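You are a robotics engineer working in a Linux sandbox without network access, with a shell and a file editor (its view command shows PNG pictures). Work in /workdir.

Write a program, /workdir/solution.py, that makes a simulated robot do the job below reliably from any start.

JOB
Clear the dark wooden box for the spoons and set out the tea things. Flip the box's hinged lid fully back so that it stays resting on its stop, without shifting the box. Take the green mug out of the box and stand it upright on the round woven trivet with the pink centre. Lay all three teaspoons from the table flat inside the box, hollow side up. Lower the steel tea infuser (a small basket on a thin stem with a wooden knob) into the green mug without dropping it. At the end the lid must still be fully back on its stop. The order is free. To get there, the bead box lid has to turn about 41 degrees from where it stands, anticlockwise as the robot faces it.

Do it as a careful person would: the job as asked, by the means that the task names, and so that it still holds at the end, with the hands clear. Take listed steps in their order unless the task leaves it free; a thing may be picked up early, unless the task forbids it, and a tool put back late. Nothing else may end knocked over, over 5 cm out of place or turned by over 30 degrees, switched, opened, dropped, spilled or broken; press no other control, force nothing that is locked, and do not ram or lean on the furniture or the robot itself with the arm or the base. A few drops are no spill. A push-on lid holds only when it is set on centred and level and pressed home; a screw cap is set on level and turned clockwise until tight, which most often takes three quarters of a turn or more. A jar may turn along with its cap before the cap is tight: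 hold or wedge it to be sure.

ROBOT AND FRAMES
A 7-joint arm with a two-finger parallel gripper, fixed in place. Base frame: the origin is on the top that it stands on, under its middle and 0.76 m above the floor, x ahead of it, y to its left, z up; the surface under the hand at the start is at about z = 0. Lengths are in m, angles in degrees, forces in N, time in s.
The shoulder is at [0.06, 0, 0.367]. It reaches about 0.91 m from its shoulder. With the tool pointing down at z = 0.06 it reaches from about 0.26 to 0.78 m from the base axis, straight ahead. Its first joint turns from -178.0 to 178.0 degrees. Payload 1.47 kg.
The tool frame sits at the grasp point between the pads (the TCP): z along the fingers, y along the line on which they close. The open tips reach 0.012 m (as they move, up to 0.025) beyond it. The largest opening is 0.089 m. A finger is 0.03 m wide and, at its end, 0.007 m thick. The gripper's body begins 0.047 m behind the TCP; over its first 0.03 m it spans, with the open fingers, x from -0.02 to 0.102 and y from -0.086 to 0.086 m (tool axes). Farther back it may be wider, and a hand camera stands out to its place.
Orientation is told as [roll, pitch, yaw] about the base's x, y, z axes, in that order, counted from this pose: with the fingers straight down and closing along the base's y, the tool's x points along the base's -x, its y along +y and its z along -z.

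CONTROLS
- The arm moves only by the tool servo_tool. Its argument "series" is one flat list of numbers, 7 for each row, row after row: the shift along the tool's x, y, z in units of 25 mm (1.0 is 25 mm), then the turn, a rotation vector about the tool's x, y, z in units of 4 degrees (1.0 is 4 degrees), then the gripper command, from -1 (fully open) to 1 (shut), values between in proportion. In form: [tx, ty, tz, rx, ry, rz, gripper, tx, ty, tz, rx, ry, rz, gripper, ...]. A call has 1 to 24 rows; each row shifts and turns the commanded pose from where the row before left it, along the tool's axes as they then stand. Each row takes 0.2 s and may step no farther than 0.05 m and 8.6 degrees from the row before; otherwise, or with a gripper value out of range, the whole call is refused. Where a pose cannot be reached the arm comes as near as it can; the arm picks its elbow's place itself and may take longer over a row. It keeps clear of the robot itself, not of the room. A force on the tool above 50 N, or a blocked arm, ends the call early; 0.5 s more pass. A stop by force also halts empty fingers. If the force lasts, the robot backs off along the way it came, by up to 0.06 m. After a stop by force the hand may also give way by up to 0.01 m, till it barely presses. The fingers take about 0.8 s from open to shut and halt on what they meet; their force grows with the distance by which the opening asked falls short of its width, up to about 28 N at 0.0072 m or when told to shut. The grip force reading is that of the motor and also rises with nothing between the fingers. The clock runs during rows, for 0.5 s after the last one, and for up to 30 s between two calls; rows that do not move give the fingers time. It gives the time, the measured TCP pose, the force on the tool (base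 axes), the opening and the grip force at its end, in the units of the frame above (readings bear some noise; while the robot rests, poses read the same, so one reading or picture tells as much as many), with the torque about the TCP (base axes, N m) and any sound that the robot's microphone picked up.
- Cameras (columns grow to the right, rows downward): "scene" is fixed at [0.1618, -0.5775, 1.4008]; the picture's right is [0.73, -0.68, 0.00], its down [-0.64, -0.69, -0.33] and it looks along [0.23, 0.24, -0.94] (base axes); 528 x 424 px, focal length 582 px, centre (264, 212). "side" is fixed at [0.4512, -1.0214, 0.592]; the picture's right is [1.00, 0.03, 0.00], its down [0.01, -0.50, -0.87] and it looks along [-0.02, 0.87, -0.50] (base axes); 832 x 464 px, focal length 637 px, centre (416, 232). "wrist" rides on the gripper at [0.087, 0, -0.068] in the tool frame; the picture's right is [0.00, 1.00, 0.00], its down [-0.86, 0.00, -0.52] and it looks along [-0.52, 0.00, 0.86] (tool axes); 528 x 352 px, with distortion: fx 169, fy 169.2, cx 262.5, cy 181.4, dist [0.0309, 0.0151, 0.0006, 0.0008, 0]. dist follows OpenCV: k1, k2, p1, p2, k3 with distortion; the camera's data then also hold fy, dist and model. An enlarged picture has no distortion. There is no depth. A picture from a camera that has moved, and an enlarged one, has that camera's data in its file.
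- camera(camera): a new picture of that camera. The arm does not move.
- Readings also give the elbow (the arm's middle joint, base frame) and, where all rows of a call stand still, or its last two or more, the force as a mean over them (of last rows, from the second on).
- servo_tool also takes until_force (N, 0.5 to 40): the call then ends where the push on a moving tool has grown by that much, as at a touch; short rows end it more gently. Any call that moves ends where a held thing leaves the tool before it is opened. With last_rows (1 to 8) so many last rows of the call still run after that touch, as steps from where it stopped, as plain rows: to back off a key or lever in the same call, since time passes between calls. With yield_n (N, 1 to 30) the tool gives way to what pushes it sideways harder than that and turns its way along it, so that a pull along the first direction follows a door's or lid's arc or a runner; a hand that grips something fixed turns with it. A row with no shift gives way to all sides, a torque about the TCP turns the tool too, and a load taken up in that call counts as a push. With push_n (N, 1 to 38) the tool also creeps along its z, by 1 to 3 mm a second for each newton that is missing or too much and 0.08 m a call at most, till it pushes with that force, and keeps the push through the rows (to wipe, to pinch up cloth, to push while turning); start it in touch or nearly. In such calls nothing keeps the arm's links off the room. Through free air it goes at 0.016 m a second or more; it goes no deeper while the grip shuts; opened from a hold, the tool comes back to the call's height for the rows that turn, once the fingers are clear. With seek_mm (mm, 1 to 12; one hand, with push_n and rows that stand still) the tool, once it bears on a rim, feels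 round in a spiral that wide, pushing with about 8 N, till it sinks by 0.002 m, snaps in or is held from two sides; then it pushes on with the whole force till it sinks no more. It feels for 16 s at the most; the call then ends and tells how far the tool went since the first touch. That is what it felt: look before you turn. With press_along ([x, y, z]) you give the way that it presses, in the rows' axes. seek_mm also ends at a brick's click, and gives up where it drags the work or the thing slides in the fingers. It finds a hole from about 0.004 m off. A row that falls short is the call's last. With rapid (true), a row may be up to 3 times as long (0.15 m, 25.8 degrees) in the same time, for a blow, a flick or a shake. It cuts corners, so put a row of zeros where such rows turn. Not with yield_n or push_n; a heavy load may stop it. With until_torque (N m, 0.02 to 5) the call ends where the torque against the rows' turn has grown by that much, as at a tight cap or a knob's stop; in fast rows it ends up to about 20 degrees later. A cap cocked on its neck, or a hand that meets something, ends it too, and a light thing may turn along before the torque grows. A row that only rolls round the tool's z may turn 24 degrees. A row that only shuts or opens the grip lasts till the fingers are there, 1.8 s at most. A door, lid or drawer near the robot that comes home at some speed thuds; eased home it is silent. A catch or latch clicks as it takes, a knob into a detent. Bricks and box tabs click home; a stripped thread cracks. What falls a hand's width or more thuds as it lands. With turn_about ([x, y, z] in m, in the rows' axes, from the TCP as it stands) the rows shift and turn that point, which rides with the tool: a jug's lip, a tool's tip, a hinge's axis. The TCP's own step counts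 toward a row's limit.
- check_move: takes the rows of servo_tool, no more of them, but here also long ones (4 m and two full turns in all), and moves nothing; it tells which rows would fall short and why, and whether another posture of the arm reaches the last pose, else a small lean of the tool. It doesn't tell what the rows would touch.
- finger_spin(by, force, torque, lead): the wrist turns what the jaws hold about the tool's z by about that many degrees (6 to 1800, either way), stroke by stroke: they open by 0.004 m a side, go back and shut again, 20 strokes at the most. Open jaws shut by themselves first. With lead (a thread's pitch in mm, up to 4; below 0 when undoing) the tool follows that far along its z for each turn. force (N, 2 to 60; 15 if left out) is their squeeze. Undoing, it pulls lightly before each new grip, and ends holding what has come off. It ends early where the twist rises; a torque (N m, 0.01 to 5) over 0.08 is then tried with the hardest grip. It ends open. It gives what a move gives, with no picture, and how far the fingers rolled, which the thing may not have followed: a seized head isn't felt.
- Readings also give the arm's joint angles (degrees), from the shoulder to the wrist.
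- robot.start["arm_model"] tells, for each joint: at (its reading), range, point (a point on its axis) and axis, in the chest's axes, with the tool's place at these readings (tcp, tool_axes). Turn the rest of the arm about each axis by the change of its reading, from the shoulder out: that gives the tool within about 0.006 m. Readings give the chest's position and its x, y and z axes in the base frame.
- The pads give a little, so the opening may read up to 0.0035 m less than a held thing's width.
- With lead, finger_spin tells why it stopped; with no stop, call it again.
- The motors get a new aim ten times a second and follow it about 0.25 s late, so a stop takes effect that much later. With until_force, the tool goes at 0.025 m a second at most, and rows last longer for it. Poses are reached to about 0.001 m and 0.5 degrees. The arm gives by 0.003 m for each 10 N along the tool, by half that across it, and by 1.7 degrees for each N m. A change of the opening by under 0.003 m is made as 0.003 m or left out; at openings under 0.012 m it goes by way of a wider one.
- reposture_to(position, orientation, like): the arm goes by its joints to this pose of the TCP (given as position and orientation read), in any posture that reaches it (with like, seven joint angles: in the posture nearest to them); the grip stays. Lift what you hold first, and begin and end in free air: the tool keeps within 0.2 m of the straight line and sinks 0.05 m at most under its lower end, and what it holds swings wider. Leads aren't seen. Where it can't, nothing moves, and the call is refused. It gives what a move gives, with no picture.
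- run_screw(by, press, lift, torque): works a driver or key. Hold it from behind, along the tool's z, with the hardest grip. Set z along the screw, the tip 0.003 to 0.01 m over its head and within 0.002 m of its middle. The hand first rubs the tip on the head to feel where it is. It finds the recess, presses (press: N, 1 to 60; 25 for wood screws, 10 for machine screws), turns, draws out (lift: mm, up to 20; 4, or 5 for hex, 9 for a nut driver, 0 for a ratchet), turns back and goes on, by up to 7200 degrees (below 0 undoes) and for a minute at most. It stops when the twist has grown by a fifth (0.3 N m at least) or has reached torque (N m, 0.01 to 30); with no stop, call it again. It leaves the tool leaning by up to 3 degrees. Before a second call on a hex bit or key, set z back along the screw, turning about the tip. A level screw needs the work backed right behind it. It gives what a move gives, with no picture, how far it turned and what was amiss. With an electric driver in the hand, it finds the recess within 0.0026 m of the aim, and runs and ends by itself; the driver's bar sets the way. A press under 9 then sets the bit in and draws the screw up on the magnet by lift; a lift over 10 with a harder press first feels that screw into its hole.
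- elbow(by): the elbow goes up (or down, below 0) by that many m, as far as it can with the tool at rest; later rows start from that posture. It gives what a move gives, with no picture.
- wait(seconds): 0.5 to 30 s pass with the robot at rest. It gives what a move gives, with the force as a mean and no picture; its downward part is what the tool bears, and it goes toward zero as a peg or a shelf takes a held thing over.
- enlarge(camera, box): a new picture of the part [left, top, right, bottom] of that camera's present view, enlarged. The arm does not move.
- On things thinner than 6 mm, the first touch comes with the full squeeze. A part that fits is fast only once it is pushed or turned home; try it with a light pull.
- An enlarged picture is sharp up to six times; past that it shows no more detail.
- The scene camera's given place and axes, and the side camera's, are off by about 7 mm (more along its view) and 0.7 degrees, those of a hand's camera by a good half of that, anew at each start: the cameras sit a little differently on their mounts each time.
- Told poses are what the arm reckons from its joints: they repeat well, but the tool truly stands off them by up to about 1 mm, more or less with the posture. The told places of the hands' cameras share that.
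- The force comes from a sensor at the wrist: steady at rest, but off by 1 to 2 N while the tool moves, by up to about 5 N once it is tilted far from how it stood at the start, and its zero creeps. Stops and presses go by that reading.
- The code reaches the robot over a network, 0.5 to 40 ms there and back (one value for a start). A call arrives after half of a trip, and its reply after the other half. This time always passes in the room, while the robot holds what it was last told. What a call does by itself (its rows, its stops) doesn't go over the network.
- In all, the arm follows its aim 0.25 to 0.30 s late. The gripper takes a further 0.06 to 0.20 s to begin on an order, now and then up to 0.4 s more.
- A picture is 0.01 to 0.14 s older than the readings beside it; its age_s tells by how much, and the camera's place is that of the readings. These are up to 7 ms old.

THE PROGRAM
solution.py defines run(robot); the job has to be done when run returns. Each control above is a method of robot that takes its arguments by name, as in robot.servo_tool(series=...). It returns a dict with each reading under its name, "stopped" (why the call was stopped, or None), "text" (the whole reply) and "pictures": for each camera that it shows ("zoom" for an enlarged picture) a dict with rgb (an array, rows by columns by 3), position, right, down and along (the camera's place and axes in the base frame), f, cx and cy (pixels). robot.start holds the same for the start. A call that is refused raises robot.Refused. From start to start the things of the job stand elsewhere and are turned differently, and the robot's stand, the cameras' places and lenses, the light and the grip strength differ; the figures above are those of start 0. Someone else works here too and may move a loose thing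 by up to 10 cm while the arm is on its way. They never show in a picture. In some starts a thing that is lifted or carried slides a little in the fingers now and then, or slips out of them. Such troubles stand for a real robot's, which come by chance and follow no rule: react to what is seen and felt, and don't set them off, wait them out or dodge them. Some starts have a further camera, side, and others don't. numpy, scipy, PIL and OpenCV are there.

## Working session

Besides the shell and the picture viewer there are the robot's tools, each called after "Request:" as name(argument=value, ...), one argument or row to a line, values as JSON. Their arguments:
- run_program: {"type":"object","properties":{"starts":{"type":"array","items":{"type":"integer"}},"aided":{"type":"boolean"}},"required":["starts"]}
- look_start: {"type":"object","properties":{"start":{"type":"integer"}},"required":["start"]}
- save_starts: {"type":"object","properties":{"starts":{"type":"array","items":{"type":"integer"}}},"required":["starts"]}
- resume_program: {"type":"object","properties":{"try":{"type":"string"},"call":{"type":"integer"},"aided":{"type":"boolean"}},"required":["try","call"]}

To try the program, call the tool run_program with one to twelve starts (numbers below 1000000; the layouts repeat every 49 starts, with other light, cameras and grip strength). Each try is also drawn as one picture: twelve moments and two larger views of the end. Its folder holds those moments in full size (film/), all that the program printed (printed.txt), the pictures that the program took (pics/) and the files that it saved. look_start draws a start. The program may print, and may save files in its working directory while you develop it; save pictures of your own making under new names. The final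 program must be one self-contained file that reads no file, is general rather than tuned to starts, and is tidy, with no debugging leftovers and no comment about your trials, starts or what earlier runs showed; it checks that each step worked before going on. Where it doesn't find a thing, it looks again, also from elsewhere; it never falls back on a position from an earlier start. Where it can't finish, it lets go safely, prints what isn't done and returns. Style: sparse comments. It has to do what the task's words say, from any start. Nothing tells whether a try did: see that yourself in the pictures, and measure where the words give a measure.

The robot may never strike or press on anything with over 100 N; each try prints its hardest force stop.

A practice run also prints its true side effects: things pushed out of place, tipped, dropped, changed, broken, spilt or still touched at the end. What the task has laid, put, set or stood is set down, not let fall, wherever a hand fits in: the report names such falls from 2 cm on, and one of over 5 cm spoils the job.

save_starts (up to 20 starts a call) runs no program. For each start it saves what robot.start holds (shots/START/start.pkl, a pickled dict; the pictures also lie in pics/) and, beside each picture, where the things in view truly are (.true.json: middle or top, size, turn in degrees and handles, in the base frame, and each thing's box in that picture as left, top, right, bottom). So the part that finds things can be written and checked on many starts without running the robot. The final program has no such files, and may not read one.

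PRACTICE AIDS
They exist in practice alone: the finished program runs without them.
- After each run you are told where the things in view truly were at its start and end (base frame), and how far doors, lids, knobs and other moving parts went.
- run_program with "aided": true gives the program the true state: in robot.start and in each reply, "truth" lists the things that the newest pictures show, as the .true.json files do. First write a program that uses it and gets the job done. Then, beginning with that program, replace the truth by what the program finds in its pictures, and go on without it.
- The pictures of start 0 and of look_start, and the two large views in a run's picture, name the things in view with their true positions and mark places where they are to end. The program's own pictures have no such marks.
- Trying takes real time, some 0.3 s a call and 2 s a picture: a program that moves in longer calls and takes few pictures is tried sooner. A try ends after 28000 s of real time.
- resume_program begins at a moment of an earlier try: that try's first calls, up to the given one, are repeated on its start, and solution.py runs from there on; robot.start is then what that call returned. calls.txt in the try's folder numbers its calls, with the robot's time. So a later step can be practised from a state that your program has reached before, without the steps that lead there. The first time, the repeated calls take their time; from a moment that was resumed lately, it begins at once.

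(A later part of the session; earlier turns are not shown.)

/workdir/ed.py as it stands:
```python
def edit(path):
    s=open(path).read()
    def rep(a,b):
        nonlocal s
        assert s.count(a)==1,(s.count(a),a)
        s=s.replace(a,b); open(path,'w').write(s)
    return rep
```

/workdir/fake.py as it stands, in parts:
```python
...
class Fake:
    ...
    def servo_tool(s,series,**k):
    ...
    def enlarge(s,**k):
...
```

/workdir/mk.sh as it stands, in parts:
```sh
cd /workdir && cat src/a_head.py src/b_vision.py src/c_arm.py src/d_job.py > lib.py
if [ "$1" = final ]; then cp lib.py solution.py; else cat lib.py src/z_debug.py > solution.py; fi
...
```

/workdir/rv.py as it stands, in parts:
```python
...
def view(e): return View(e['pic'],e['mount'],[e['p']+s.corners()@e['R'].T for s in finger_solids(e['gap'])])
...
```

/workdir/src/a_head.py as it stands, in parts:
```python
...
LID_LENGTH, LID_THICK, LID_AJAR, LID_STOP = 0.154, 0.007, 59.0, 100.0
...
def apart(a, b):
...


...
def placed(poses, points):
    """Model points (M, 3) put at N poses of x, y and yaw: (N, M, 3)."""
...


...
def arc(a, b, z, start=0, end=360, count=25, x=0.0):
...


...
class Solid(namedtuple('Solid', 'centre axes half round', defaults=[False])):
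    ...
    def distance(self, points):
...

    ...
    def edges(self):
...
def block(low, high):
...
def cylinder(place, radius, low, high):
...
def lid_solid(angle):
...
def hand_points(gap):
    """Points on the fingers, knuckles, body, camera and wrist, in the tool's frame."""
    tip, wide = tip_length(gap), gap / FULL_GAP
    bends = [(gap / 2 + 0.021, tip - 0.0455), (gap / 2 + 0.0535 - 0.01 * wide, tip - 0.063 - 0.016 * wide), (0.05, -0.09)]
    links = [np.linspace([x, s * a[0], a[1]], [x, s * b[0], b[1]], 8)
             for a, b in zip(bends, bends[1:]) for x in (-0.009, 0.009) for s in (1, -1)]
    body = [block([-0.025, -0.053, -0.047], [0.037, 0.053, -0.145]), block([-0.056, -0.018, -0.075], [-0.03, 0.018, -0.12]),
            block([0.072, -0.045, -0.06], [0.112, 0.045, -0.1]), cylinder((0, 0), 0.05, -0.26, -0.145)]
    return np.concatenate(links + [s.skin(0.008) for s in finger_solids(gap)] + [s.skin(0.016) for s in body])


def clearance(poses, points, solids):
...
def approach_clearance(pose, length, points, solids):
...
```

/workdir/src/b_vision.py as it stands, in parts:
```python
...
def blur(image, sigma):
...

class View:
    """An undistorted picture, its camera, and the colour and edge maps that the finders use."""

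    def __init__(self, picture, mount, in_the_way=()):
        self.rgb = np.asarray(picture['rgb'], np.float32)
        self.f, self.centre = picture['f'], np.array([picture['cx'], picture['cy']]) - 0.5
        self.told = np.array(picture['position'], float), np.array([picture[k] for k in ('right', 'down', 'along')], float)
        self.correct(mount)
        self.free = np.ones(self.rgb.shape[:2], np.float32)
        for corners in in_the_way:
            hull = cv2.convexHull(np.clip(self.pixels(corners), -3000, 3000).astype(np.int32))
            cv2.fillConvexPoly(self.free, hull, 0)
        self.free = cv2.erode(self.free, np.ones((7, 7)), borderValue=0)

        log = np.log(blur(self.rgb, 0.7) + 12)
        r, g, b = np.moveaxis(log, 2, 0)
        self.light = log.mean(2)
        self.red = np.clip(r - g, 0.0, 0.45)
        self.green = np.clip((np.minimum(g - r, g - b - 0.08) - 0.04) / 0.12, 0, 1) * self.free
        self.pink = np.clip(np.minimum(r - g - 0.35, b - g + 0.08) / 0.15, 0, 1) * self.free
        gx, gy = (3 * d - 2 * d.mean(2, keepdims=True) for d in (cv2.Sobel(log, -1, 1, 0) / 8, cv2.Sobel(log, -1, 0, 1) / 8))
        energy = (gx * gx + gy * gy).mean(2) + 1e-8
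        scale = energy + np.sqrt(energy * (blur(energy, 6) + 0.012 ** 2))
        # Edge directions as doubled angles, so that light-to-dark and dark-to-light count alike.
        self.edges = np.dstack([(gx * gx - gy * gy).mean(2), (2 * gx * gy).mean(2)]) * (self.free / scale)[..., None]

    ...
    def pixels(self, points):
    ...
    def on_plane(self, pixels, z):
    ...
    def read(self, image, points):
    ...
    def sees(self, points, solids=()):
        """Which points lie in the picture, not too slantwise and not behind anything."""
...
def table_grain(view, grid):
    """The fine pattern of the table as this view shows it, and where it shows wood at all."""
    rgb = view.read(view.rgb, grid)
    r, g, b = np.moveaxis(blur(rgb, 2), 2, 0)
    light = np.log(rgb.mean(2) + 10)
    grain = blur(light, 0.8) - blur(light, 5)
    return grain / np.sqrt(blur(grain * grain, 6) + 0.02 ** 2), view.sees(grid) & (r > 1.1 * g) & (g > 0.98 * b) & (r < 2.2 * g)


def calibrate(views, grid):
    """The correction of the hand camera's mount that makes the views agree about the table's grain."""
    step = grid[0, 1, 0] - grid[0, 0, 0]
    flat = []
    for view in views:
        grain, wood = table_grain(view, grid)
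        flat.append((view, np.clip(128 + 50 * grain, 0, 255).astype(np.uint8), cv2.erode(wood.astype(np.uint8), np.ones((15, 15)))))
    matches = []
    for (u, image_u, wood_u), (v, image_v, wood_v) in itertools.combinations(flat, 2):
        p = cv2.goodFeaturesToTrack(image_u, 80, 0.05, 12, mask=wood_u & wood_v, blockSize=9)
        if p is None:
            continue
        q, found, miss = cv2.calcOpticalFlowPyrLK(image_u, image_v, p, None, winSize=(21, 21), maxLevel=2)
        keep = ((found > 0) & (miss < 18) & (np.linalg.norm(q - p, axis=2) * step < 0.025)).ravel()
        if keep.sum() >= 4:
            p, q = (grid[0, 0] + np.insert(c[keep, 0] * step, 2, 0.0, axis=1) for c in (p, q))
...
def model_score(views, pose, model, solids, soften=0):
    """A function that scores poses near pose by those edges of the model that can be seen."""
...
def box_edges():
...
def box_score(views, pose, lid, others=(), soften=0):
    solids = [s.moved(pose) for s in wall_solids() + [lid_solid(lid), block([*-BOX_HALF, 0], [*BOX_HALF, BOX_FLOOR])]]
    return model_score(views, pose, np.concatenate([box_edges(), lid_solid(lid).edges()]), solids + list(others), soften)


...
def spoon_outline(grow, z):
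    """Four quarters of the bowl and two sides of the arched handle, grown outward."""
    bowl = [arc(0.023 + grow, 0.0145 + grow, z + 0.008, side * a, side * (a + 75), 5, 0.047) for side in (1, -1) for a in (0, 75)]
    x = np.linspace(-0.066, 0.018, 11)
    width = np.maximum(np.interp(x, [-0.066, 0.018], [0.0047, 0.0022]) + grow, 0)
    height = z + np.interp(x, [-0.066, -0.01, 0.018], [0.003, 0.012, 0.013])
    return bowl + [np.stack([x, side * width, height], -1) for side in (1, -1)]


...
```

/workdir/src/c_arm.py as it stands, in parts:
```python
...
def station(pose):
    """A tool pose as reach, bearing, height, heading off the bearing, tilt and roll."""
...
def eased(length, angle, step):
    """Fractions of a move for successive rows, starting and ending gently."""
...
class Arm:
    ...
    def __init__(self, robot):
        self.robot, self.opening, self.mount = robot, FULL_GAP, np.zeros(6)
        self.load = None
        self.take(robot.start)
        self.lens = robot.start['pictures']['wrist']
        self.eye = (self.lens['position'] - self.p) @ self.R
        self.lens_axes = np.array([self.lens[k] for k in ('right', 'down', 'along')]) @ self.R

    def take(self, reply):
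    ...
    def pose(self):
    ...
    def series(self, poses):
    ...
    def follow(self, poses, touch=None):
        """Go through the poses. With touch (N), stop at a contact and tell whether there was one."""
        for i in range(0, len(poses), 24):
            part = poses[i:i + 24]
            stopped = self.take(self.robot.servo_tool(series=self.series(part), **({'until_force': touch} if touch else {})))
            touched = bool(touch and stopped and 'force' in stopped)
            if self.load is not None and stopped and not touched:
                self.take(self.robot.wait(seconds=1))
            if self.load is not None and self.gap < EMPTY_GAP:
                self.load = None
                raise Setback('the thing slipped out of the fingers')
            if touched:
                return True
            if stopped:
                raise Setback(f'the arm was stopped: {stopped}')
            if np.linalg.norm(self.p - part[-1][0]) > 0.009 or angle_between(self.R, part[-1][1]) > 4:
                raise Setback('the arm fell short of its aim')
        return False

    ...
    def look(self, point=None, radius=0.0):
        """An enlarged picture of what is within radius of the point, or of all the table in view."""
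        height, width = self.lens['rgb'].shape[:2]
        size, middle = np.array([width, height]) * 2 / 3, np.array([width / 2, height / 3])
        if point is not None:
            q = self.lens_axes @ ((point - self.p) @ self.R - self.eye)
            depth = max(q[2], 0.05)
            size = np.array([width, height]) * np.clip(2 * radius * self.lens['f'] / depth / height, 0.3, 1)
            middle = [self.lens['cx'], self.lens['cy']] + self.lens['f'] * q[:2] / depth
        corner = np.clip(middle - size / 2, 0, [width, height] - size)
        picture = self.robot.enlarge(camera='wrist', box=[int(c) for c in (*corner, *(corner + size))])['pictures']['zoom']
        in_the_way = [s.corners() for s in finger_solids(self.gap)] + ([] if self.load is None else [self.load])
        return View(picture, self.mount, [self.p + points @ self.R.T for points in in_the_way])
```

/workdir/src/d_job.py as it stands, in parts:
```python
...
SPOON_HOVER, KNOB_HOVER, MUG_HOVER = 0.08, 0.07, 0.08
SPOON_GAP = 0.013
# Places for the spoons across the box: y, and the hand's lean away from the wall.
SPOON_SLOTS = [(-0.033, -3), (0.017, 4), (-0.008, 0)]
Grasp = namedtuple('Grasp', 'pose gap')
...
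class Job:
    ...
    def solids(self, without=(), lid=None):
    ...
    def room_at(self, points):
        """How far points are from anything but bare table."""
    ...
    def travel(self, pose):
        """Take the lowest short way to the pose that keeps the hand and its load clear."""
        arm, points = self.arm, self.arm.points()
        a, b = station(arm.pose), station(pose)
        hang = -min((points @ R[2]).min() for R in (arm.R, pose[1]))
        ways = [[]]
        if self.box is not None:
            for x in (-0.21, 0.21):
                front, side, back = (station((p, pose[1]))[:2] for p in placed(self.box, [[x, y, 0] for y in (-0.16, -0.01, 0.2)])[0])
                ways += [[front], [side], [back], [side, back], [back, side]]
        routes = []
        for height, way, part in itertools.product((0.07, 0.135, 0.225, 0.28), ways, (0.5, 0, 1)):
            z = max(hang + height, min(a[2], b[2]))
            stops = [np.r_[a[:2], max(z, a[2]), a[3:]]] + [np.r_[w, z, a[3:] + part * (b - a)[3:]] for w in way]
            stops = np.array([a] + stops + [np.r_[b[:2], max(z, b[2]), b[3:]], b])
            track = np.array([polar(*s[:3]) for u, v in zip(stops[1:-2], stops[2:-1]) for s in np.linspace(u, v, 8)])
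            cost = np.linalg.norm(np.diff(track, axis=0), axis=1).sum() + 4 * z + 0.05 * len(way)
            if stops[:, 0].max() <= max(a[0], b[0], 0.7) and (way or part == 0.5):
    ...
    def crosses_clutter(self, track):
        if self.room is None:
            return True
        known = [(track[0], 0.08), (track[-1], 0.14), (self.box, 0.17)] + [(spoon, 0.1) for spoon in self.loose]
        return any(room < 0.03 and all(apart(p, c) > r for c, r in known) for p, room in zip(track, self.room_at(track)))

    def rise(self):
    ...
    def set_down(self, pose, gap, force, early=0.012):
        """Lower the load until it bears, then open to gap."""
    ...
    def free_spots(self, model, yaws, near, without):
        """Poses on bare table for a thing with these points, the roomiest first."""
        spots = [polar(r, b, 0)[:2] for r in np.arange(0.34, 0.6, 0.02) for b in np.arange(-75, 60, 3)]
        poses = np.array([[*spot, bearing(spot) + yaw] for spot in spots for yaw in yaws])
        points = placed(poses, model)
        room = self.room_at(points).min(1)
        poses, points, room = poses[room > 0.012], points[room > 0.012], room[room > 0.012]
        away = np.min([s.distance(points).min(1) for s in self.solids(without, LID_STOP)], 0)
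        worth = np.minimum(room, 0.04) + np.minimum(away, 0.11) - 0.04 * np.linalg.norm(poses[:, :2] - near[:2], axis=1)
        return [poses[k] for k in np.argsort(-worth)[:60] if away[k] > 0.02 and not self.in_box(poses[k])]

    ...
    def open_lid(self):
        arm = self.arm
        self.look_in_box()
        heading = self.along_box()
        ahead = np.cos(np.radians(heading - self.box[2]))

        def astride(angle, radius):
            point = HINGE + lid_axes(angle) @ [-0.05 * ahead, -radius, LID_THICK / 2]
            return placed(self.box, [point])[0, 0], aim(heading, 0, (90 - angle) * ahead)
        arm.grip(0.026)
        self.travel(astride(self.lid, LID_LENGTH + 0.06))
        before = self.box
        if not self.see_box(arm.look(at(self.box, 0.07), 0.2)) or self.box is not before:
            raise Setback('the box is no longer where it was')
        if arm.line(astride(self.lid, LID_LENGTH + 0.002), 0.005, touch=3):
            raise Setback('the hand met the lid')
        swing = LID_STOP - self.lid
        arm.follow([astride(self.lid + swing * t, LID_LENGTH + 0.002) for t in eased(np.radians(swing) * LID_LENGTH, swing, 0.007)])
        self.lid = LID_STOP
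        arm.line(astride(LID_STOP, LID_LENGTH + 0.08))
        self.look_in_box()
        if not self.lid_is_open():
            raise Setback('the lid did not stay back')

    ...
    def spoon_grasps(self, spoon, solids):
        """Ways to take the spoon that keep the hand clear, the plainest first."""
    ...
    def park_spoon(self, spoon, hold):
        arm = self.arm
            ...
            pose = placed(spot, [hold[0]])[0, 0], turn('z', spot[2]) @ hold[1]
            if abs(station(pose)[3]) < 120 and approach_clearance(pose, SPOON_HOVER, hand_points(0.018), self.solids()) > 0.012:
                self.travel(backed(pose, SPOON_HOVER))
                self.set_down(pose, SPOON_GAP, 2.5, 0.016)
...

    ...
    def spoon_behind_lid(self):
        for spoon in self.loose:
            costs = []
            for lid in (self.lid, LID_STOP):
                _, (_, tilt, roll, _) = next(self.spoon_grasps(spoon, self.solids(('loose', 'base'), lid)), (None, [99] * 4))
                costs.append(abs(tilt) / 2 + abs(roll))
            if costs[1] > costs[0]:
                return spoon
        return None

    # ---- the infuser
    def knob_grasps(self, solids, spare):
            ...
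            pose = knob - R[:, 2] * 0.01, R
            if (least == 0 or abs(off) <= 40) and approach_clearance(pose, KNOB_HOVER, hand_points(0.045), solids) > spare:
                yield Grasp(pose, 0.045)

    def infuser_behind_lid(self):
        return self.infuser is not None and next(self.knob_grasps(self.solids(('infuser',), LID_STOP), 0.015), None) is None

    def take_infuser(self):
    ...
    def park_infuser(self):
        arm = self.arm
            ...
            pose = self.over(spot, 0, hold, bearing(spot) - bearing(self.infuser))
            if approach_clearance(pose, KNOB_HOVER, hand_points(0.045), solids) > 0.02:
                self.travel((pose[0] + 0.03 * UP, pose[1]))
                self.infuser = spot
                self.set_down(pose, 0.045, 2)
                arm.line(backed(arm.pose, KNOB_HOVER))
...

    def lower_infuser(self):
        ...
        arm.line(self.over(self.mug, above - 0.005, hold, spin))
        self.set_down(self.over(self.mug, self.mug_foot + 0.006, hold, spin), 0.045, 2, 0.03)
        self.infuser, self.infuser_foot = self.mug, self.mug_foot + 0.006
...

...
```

```bash
cd /workdir && python - <<'E'
from ed import edit
rep=edit('src/a_head.py')
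rep("""    bends = [(gap / 2 + 0.021, tip - 0.0455), (gap / 2 + 0.0535 - 0.01 * wide, tip - 0.063 - 0.016 * wide), (0.05, -0.09)]
""","""    bends = [(gap / 2 + 0.021, tip - 0.0455), (gap / 2 + 0.0535 - 0.01 * wide, tip - 0.063 - 0.016 * wide),
             (0.05, -0.09)]
""")
rep("""    body = [block([-0.025, -0.053, -0.047], [0.037, 0.053, -0.145]), block([-0.056, -0.018, -0.075], [-0.03, 0.018, -0.12]),
            block([0.072, -0.045, -0.06], [0.112, 0.045, -0.1]), cylinder((0, 0), 0.05, -0.26, -0.145)]
""","""    body = [block([-0.025, -0.053, -0.047], [0.037, 0.053, -0.145]),
            block([-0.056, -0.018, -0.075], [-0.03, 0.018, -0.12]),
            block([0.072, -0.045, -0.06], [0.112, 0.045, -0.1]),
            cylinder((0, 0), 0.05, -0.26, -0.145)]
""")
rep=edit('src/b_vision.py')
rep("""        self.told = np.array(picture['position'], float), np.array([picture[k] for k in ('right', 'down', 'along')], float)
""","""        self.told = np.array(picture['position'], float), camera_axes(picture)
""")
rep("""class View:
""","""def camera_axes(picture):
    return np.array([picture[k] for k in ('right', 'down', 'along')], float)


class View:
""")
rep("""        gx, gy = (3 * d - 2 * d.mean(2, keepdims=True) for d in (cv2.Sobel(log, -1, 1, 0) / 8, cv2.Sobel(log, -1, 0, 1) / 8))
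""","""        slopes = cv2.Sobel(log, -1, 1, 0) / 8, cv2.Sobel(log, -1, 0, 1) / 8
        gx, gy = (3 * d - 2 * d.mean(2, keepdims=True) for d in slopes)
""")
rep("""    return grain / np.sqrt(blur(grain * grain, 6) + 0.02 ** 2), view.sees(grid) & (r > 1.1 * g) & (g > 0.98 * b) & (r < 2.2 * g)
""","""    wood = view.sees(grid) & (r > 1.1 * g) & (g > 0.98 * b) & (r < 2.2 * g)
    return grain / np.sqrt(blur(grain * grain, 6) + 0.02 ** 2), wood
""")
rep("""        flat.append((view, np.clip(128 + 50 * grain, 0, 255).astype(np.uint8), cv2.erode(wood.astype(np.uint8), np.ones((15, 15)))))
""","""        image = np.clip(128 + 50 * grain, 0, 255).astype(np.uint8)
        flat.append((view, image, cv2.erode(wood.astype(np.uint8), np.ones((15, 15)))))
""")
rep("""    return model_score(views, pose, np.concatenate([box_edges(), lid_solid(lid).edges()]), solids + list(others), soften)
""","""    model = np.concatenate([box_edges(), lid_solid(lid).edges()])
    return model_score(views, pose, model, solids + list(others), soften)
""")
rep("""        points = placed(poses, model)
        seen = [v.sees(points, solids) & (body.distance(v.on_plane(v.pixels(points), foot + 0.09)) > 0.003) for v in views]
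        return sum((v.read(v.green, points) * s).sum(1) for v, s in zip(views, seen)) / (sum(s.sum(1) for s in seen) + 1)
""","""        points, total, count = placed(poses, model), 0, 1
        for v in views:
            seen = v.sees(points, solids) & (body.distance(v.on_plane(v.pixels(points), foot + 0.09)) > 0.003)
            total, count = total + (v.read(v.green, points) * seen).sum(1), count + seen.sum(1)
        return total / count
""")
rep("""    bowl = [arc(0.023 + grow, 0.0145 + grow, z + 0.008, side * a, side * (a + 75), 5, 0.047) for side in (1, -1) for a in (0, 75)]
""","""    bowl = [arc(0.023 + grow, 0.0145 + grow, z + 0.008, side * a, side * (a + 75), 5, 0.047)
            for side in (1, -1) for a in (0, 75)]
""")
rep=edit('src/c_arm.py')
rep("""        self.lens_axes = np.array([self.lens[k] for k in ('right', 'down', 'along')]) @ self.R
""","""        self.lens_axes = camera_axes(self.lens) @ self.R
""")
rep("""        for i in range(0, len(poses), 24):
            part = poses[i:i + 24]
            stopped = self.take(self.robot.servo_tool(series=self.series(part), **({'until_force': touch} if touch else {})))
""","""        options = {'until_force': touch} if touch else {}
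        for i in range(0, len(poses), 24):
            part = poses[i:i + 24]
            stopped = self.take(self.robot.servo_tool(series=self.series(part), **options))
""")
rep("""        picture = self.robot.enlarge(camera='wrist', box=[int(c) for c in (*corner, *(corner + size))])['pictures']['zoom']
""","""        box = [int(c) for c in (*corner, *(corner + size))]
        picture = self.robot.enlarge(camera='wrist', box=box)['pictures']['zoom']
""")
rep=edit('src/d_job.py')
rep("""                front, side, back = (station((p, pose[1]))[:2] for p in placed(self.box, [[x, y, 0] for y in (-0.16, -0.01, 0.2)])[0])
""","""                beside = placed(self.box, [[x, y, 0] for y in (-0.16, -0.01, 0.2)])[0]
                front, side, back = (station((p, pose[1]))[:2] for p in beside)
""")
rep("""        return any(room < 0.03 and all(apart(p, c) > r for c, r in known) for p, room in zip(track, self.room_at(track)))
""","""        return any(all(apart(p, c) > r for c, r in known) for p in track[self.room_at(track) < 0.03])
""")
rep("""        arm.follow([astride(self.lid + swing * t, LID_LENGTH + 0.002) for t in eased(np.radians(swing) * LID_LENGTH, swing, 0.007)])
""","""        angles = self.lid + swing * eased(np.radians(swing) * LID_LENGTH, swing, 0.007)
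        arm.follow([astride(angle, LID_LENGTH + 0.002) for angle in angles])
""")
rep("""            if abs(station(pose)[3]) < 120 and approach_clearance(pose, SPOON_HOVER, hand_points(0.018), self.solids()) > 0.012:
""","""            room = approach_clearance(pose, SPOON_HOVER, hand_points(0.018), self.solids())
            if abs(station(pose)[3]) < 120 and room > 0.012:
""")
rep("""        for spoon in self.loose:
            costs = []
            for lid in (self.lid, LID_STOP):
                _, (_, tilt, roll, _) = next(self.spoon_grasps(spoon, self.solids(('loose', 'base'), lid)), (None, [99] * 4))
                costs.append(abs(tilt) / 2 + abs(roll))
            if costs[1] > costs[0]:
                return spoon
        return None
""","""        \"\"\"A spoon for which the hand would have to lean farther once the lid is back.\"\"\"
        def lean(spoon, lid):
            grasps = self.spoon_grasps(spoon, self.solids(('loose', 'base'), lid))
            return next((abs(tilt) / 2 + abs(roll) for _, (_, tilt, roll, _) in grasps), np.inf)
        return next((spoon for spoon in self.loose if lean(spoon, LID_STOP) > lean(spoon, self.lid)), None)
""")
rep("""            if (least == 0 or abs(off) <= 40) and approach_clearance(pose, KNOB_HOVER, hand_points(0.045), solids) > spare:
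                yield Grasp(pose, 0.045)
""","""            room = approach_clearance(pose, KNOB_HOVER, hand_points(KNOB_GAP), solids)
            if (least == 0 or abs(off) <= 40) and room > spare:
                yield Grasp(pose, KNOB_GAP)
""")
rep("""        return self.infuser is not None and next(self.knob_grasps(self.solids(('infuser',), LID_STOP), 0.015), None) is None
""","""        return self.infuser is not None and not any(self.knob_grasps(self.solids(('infuser',), LID_STOP), 0.015))
""")
rep("SPOON_GAP = 0.013\n","SPOON_GAP, KNOB_GAP = 0.013, 0.045\n")
rep("hand_points(0.045), solids) > 0.02","hand_points(KNOB_GAP), solids) > 0.02")
rep("self.set_down(pose, 0.045, 2)","self.set_down(pose, KNOB_GAP, 2)")
rep("hold, spin), 0.045, 2, 0.03)","hold, spin), KNOB_GAP, 2, 0.03)")
E
sh mk.sh final; awk 'length>120{print FILENAME":"FNR": "$0}' src/[a-d]*.py; cat t17.py | head -40; cat fake.py | head -60
```

```text
from fake import *
from lay import layout
F=Fake('009_start40')
def mk(s):
    T,O,yaw=layout(s); j=Job(F); j.box=np.array([*O[:2],yaw])
    j.loose=[np.array([*t['centre'][:2],t['yaw']]) for t in T if t['name']=='teaspoon']
    i=[t for t in T if t['name']=='filled tea infuser']; j.infuser=at(i[0]['centre'],0) if i else None
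    return j
if __name__=='__main__':
  for s in range(49):
    j=mk(s); o=[]
    for sp in j.loose:
        r=[]
        for lid in (59,100):
            others=j.solids(('loose',),lid)+[x for q in j.loose if q is not sp for x in spoon_solids(q)]
            g=next(j.spoon_grasps(sp,others),None)
            r.append(None if g is None else (round(station(g[0].pose)[3]),*g[1][1:],g[0].gap))
        if r[0] is None or r[1] is None or any(x[1:]!=(0,0,0,0.03) for x in r): o.append((round(apart(sp,SHOULDER),3),r if r[0]!=r[1] else r[0]))
    if o: print(s,len(j.loose),*o)
from rv import *
import lib
class Fake:
    """Ideal arm; gives recorded pictures in order."""
    class Refused(Exception): pass
    def __init__(s,run):
        s.P=pics(run); s.k=0
        n=int(run.split('start')[1])
        s.start=pickle.load(open(glob.glob(f'/workdir/shots/{n%49}/start.pkl')[0],'rb'))
        s.p=np.array(s.start['position']); s.R=turn('xyz',s.start['orientation'])@Arm.FLIP; s.gap=FULL_GAP; s.width=0.0156
    def rep(s): return {'position':s.p,'orientation':Rot.from_matrix(s.R@Arm.FLIP).as_euler('xyz',degrees=True),'finger_gap':s.gap,'joint angles':[0]*7,'stopped':None,'force':[0,0,0]}
    def reposture_to(s,position,orientation,like): s.p=np.array(position); s.R=turn('xyz',orientation)@Arm.FLIP; return s.rep()
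    def servo_tool(s,series,**k):
        for r in np.reshape(series,(-1,7)):
            s.p=s.p+s.R@r[:3]*.025; s.R=s.R@Rot.from_rotvec(r[3:6]*4,degrees=True).as_matrix(); s.gap=max((1-r[6])/2*FULL_GAP,s.width)
        return s.rep()
    def check_move(s,series): return {'text':'every row is in reach'}
    def enlarge(s,**k):
        s.k+=1; return {'pictures':{'zoom':s.P[s.k-1]['pic']}}
```

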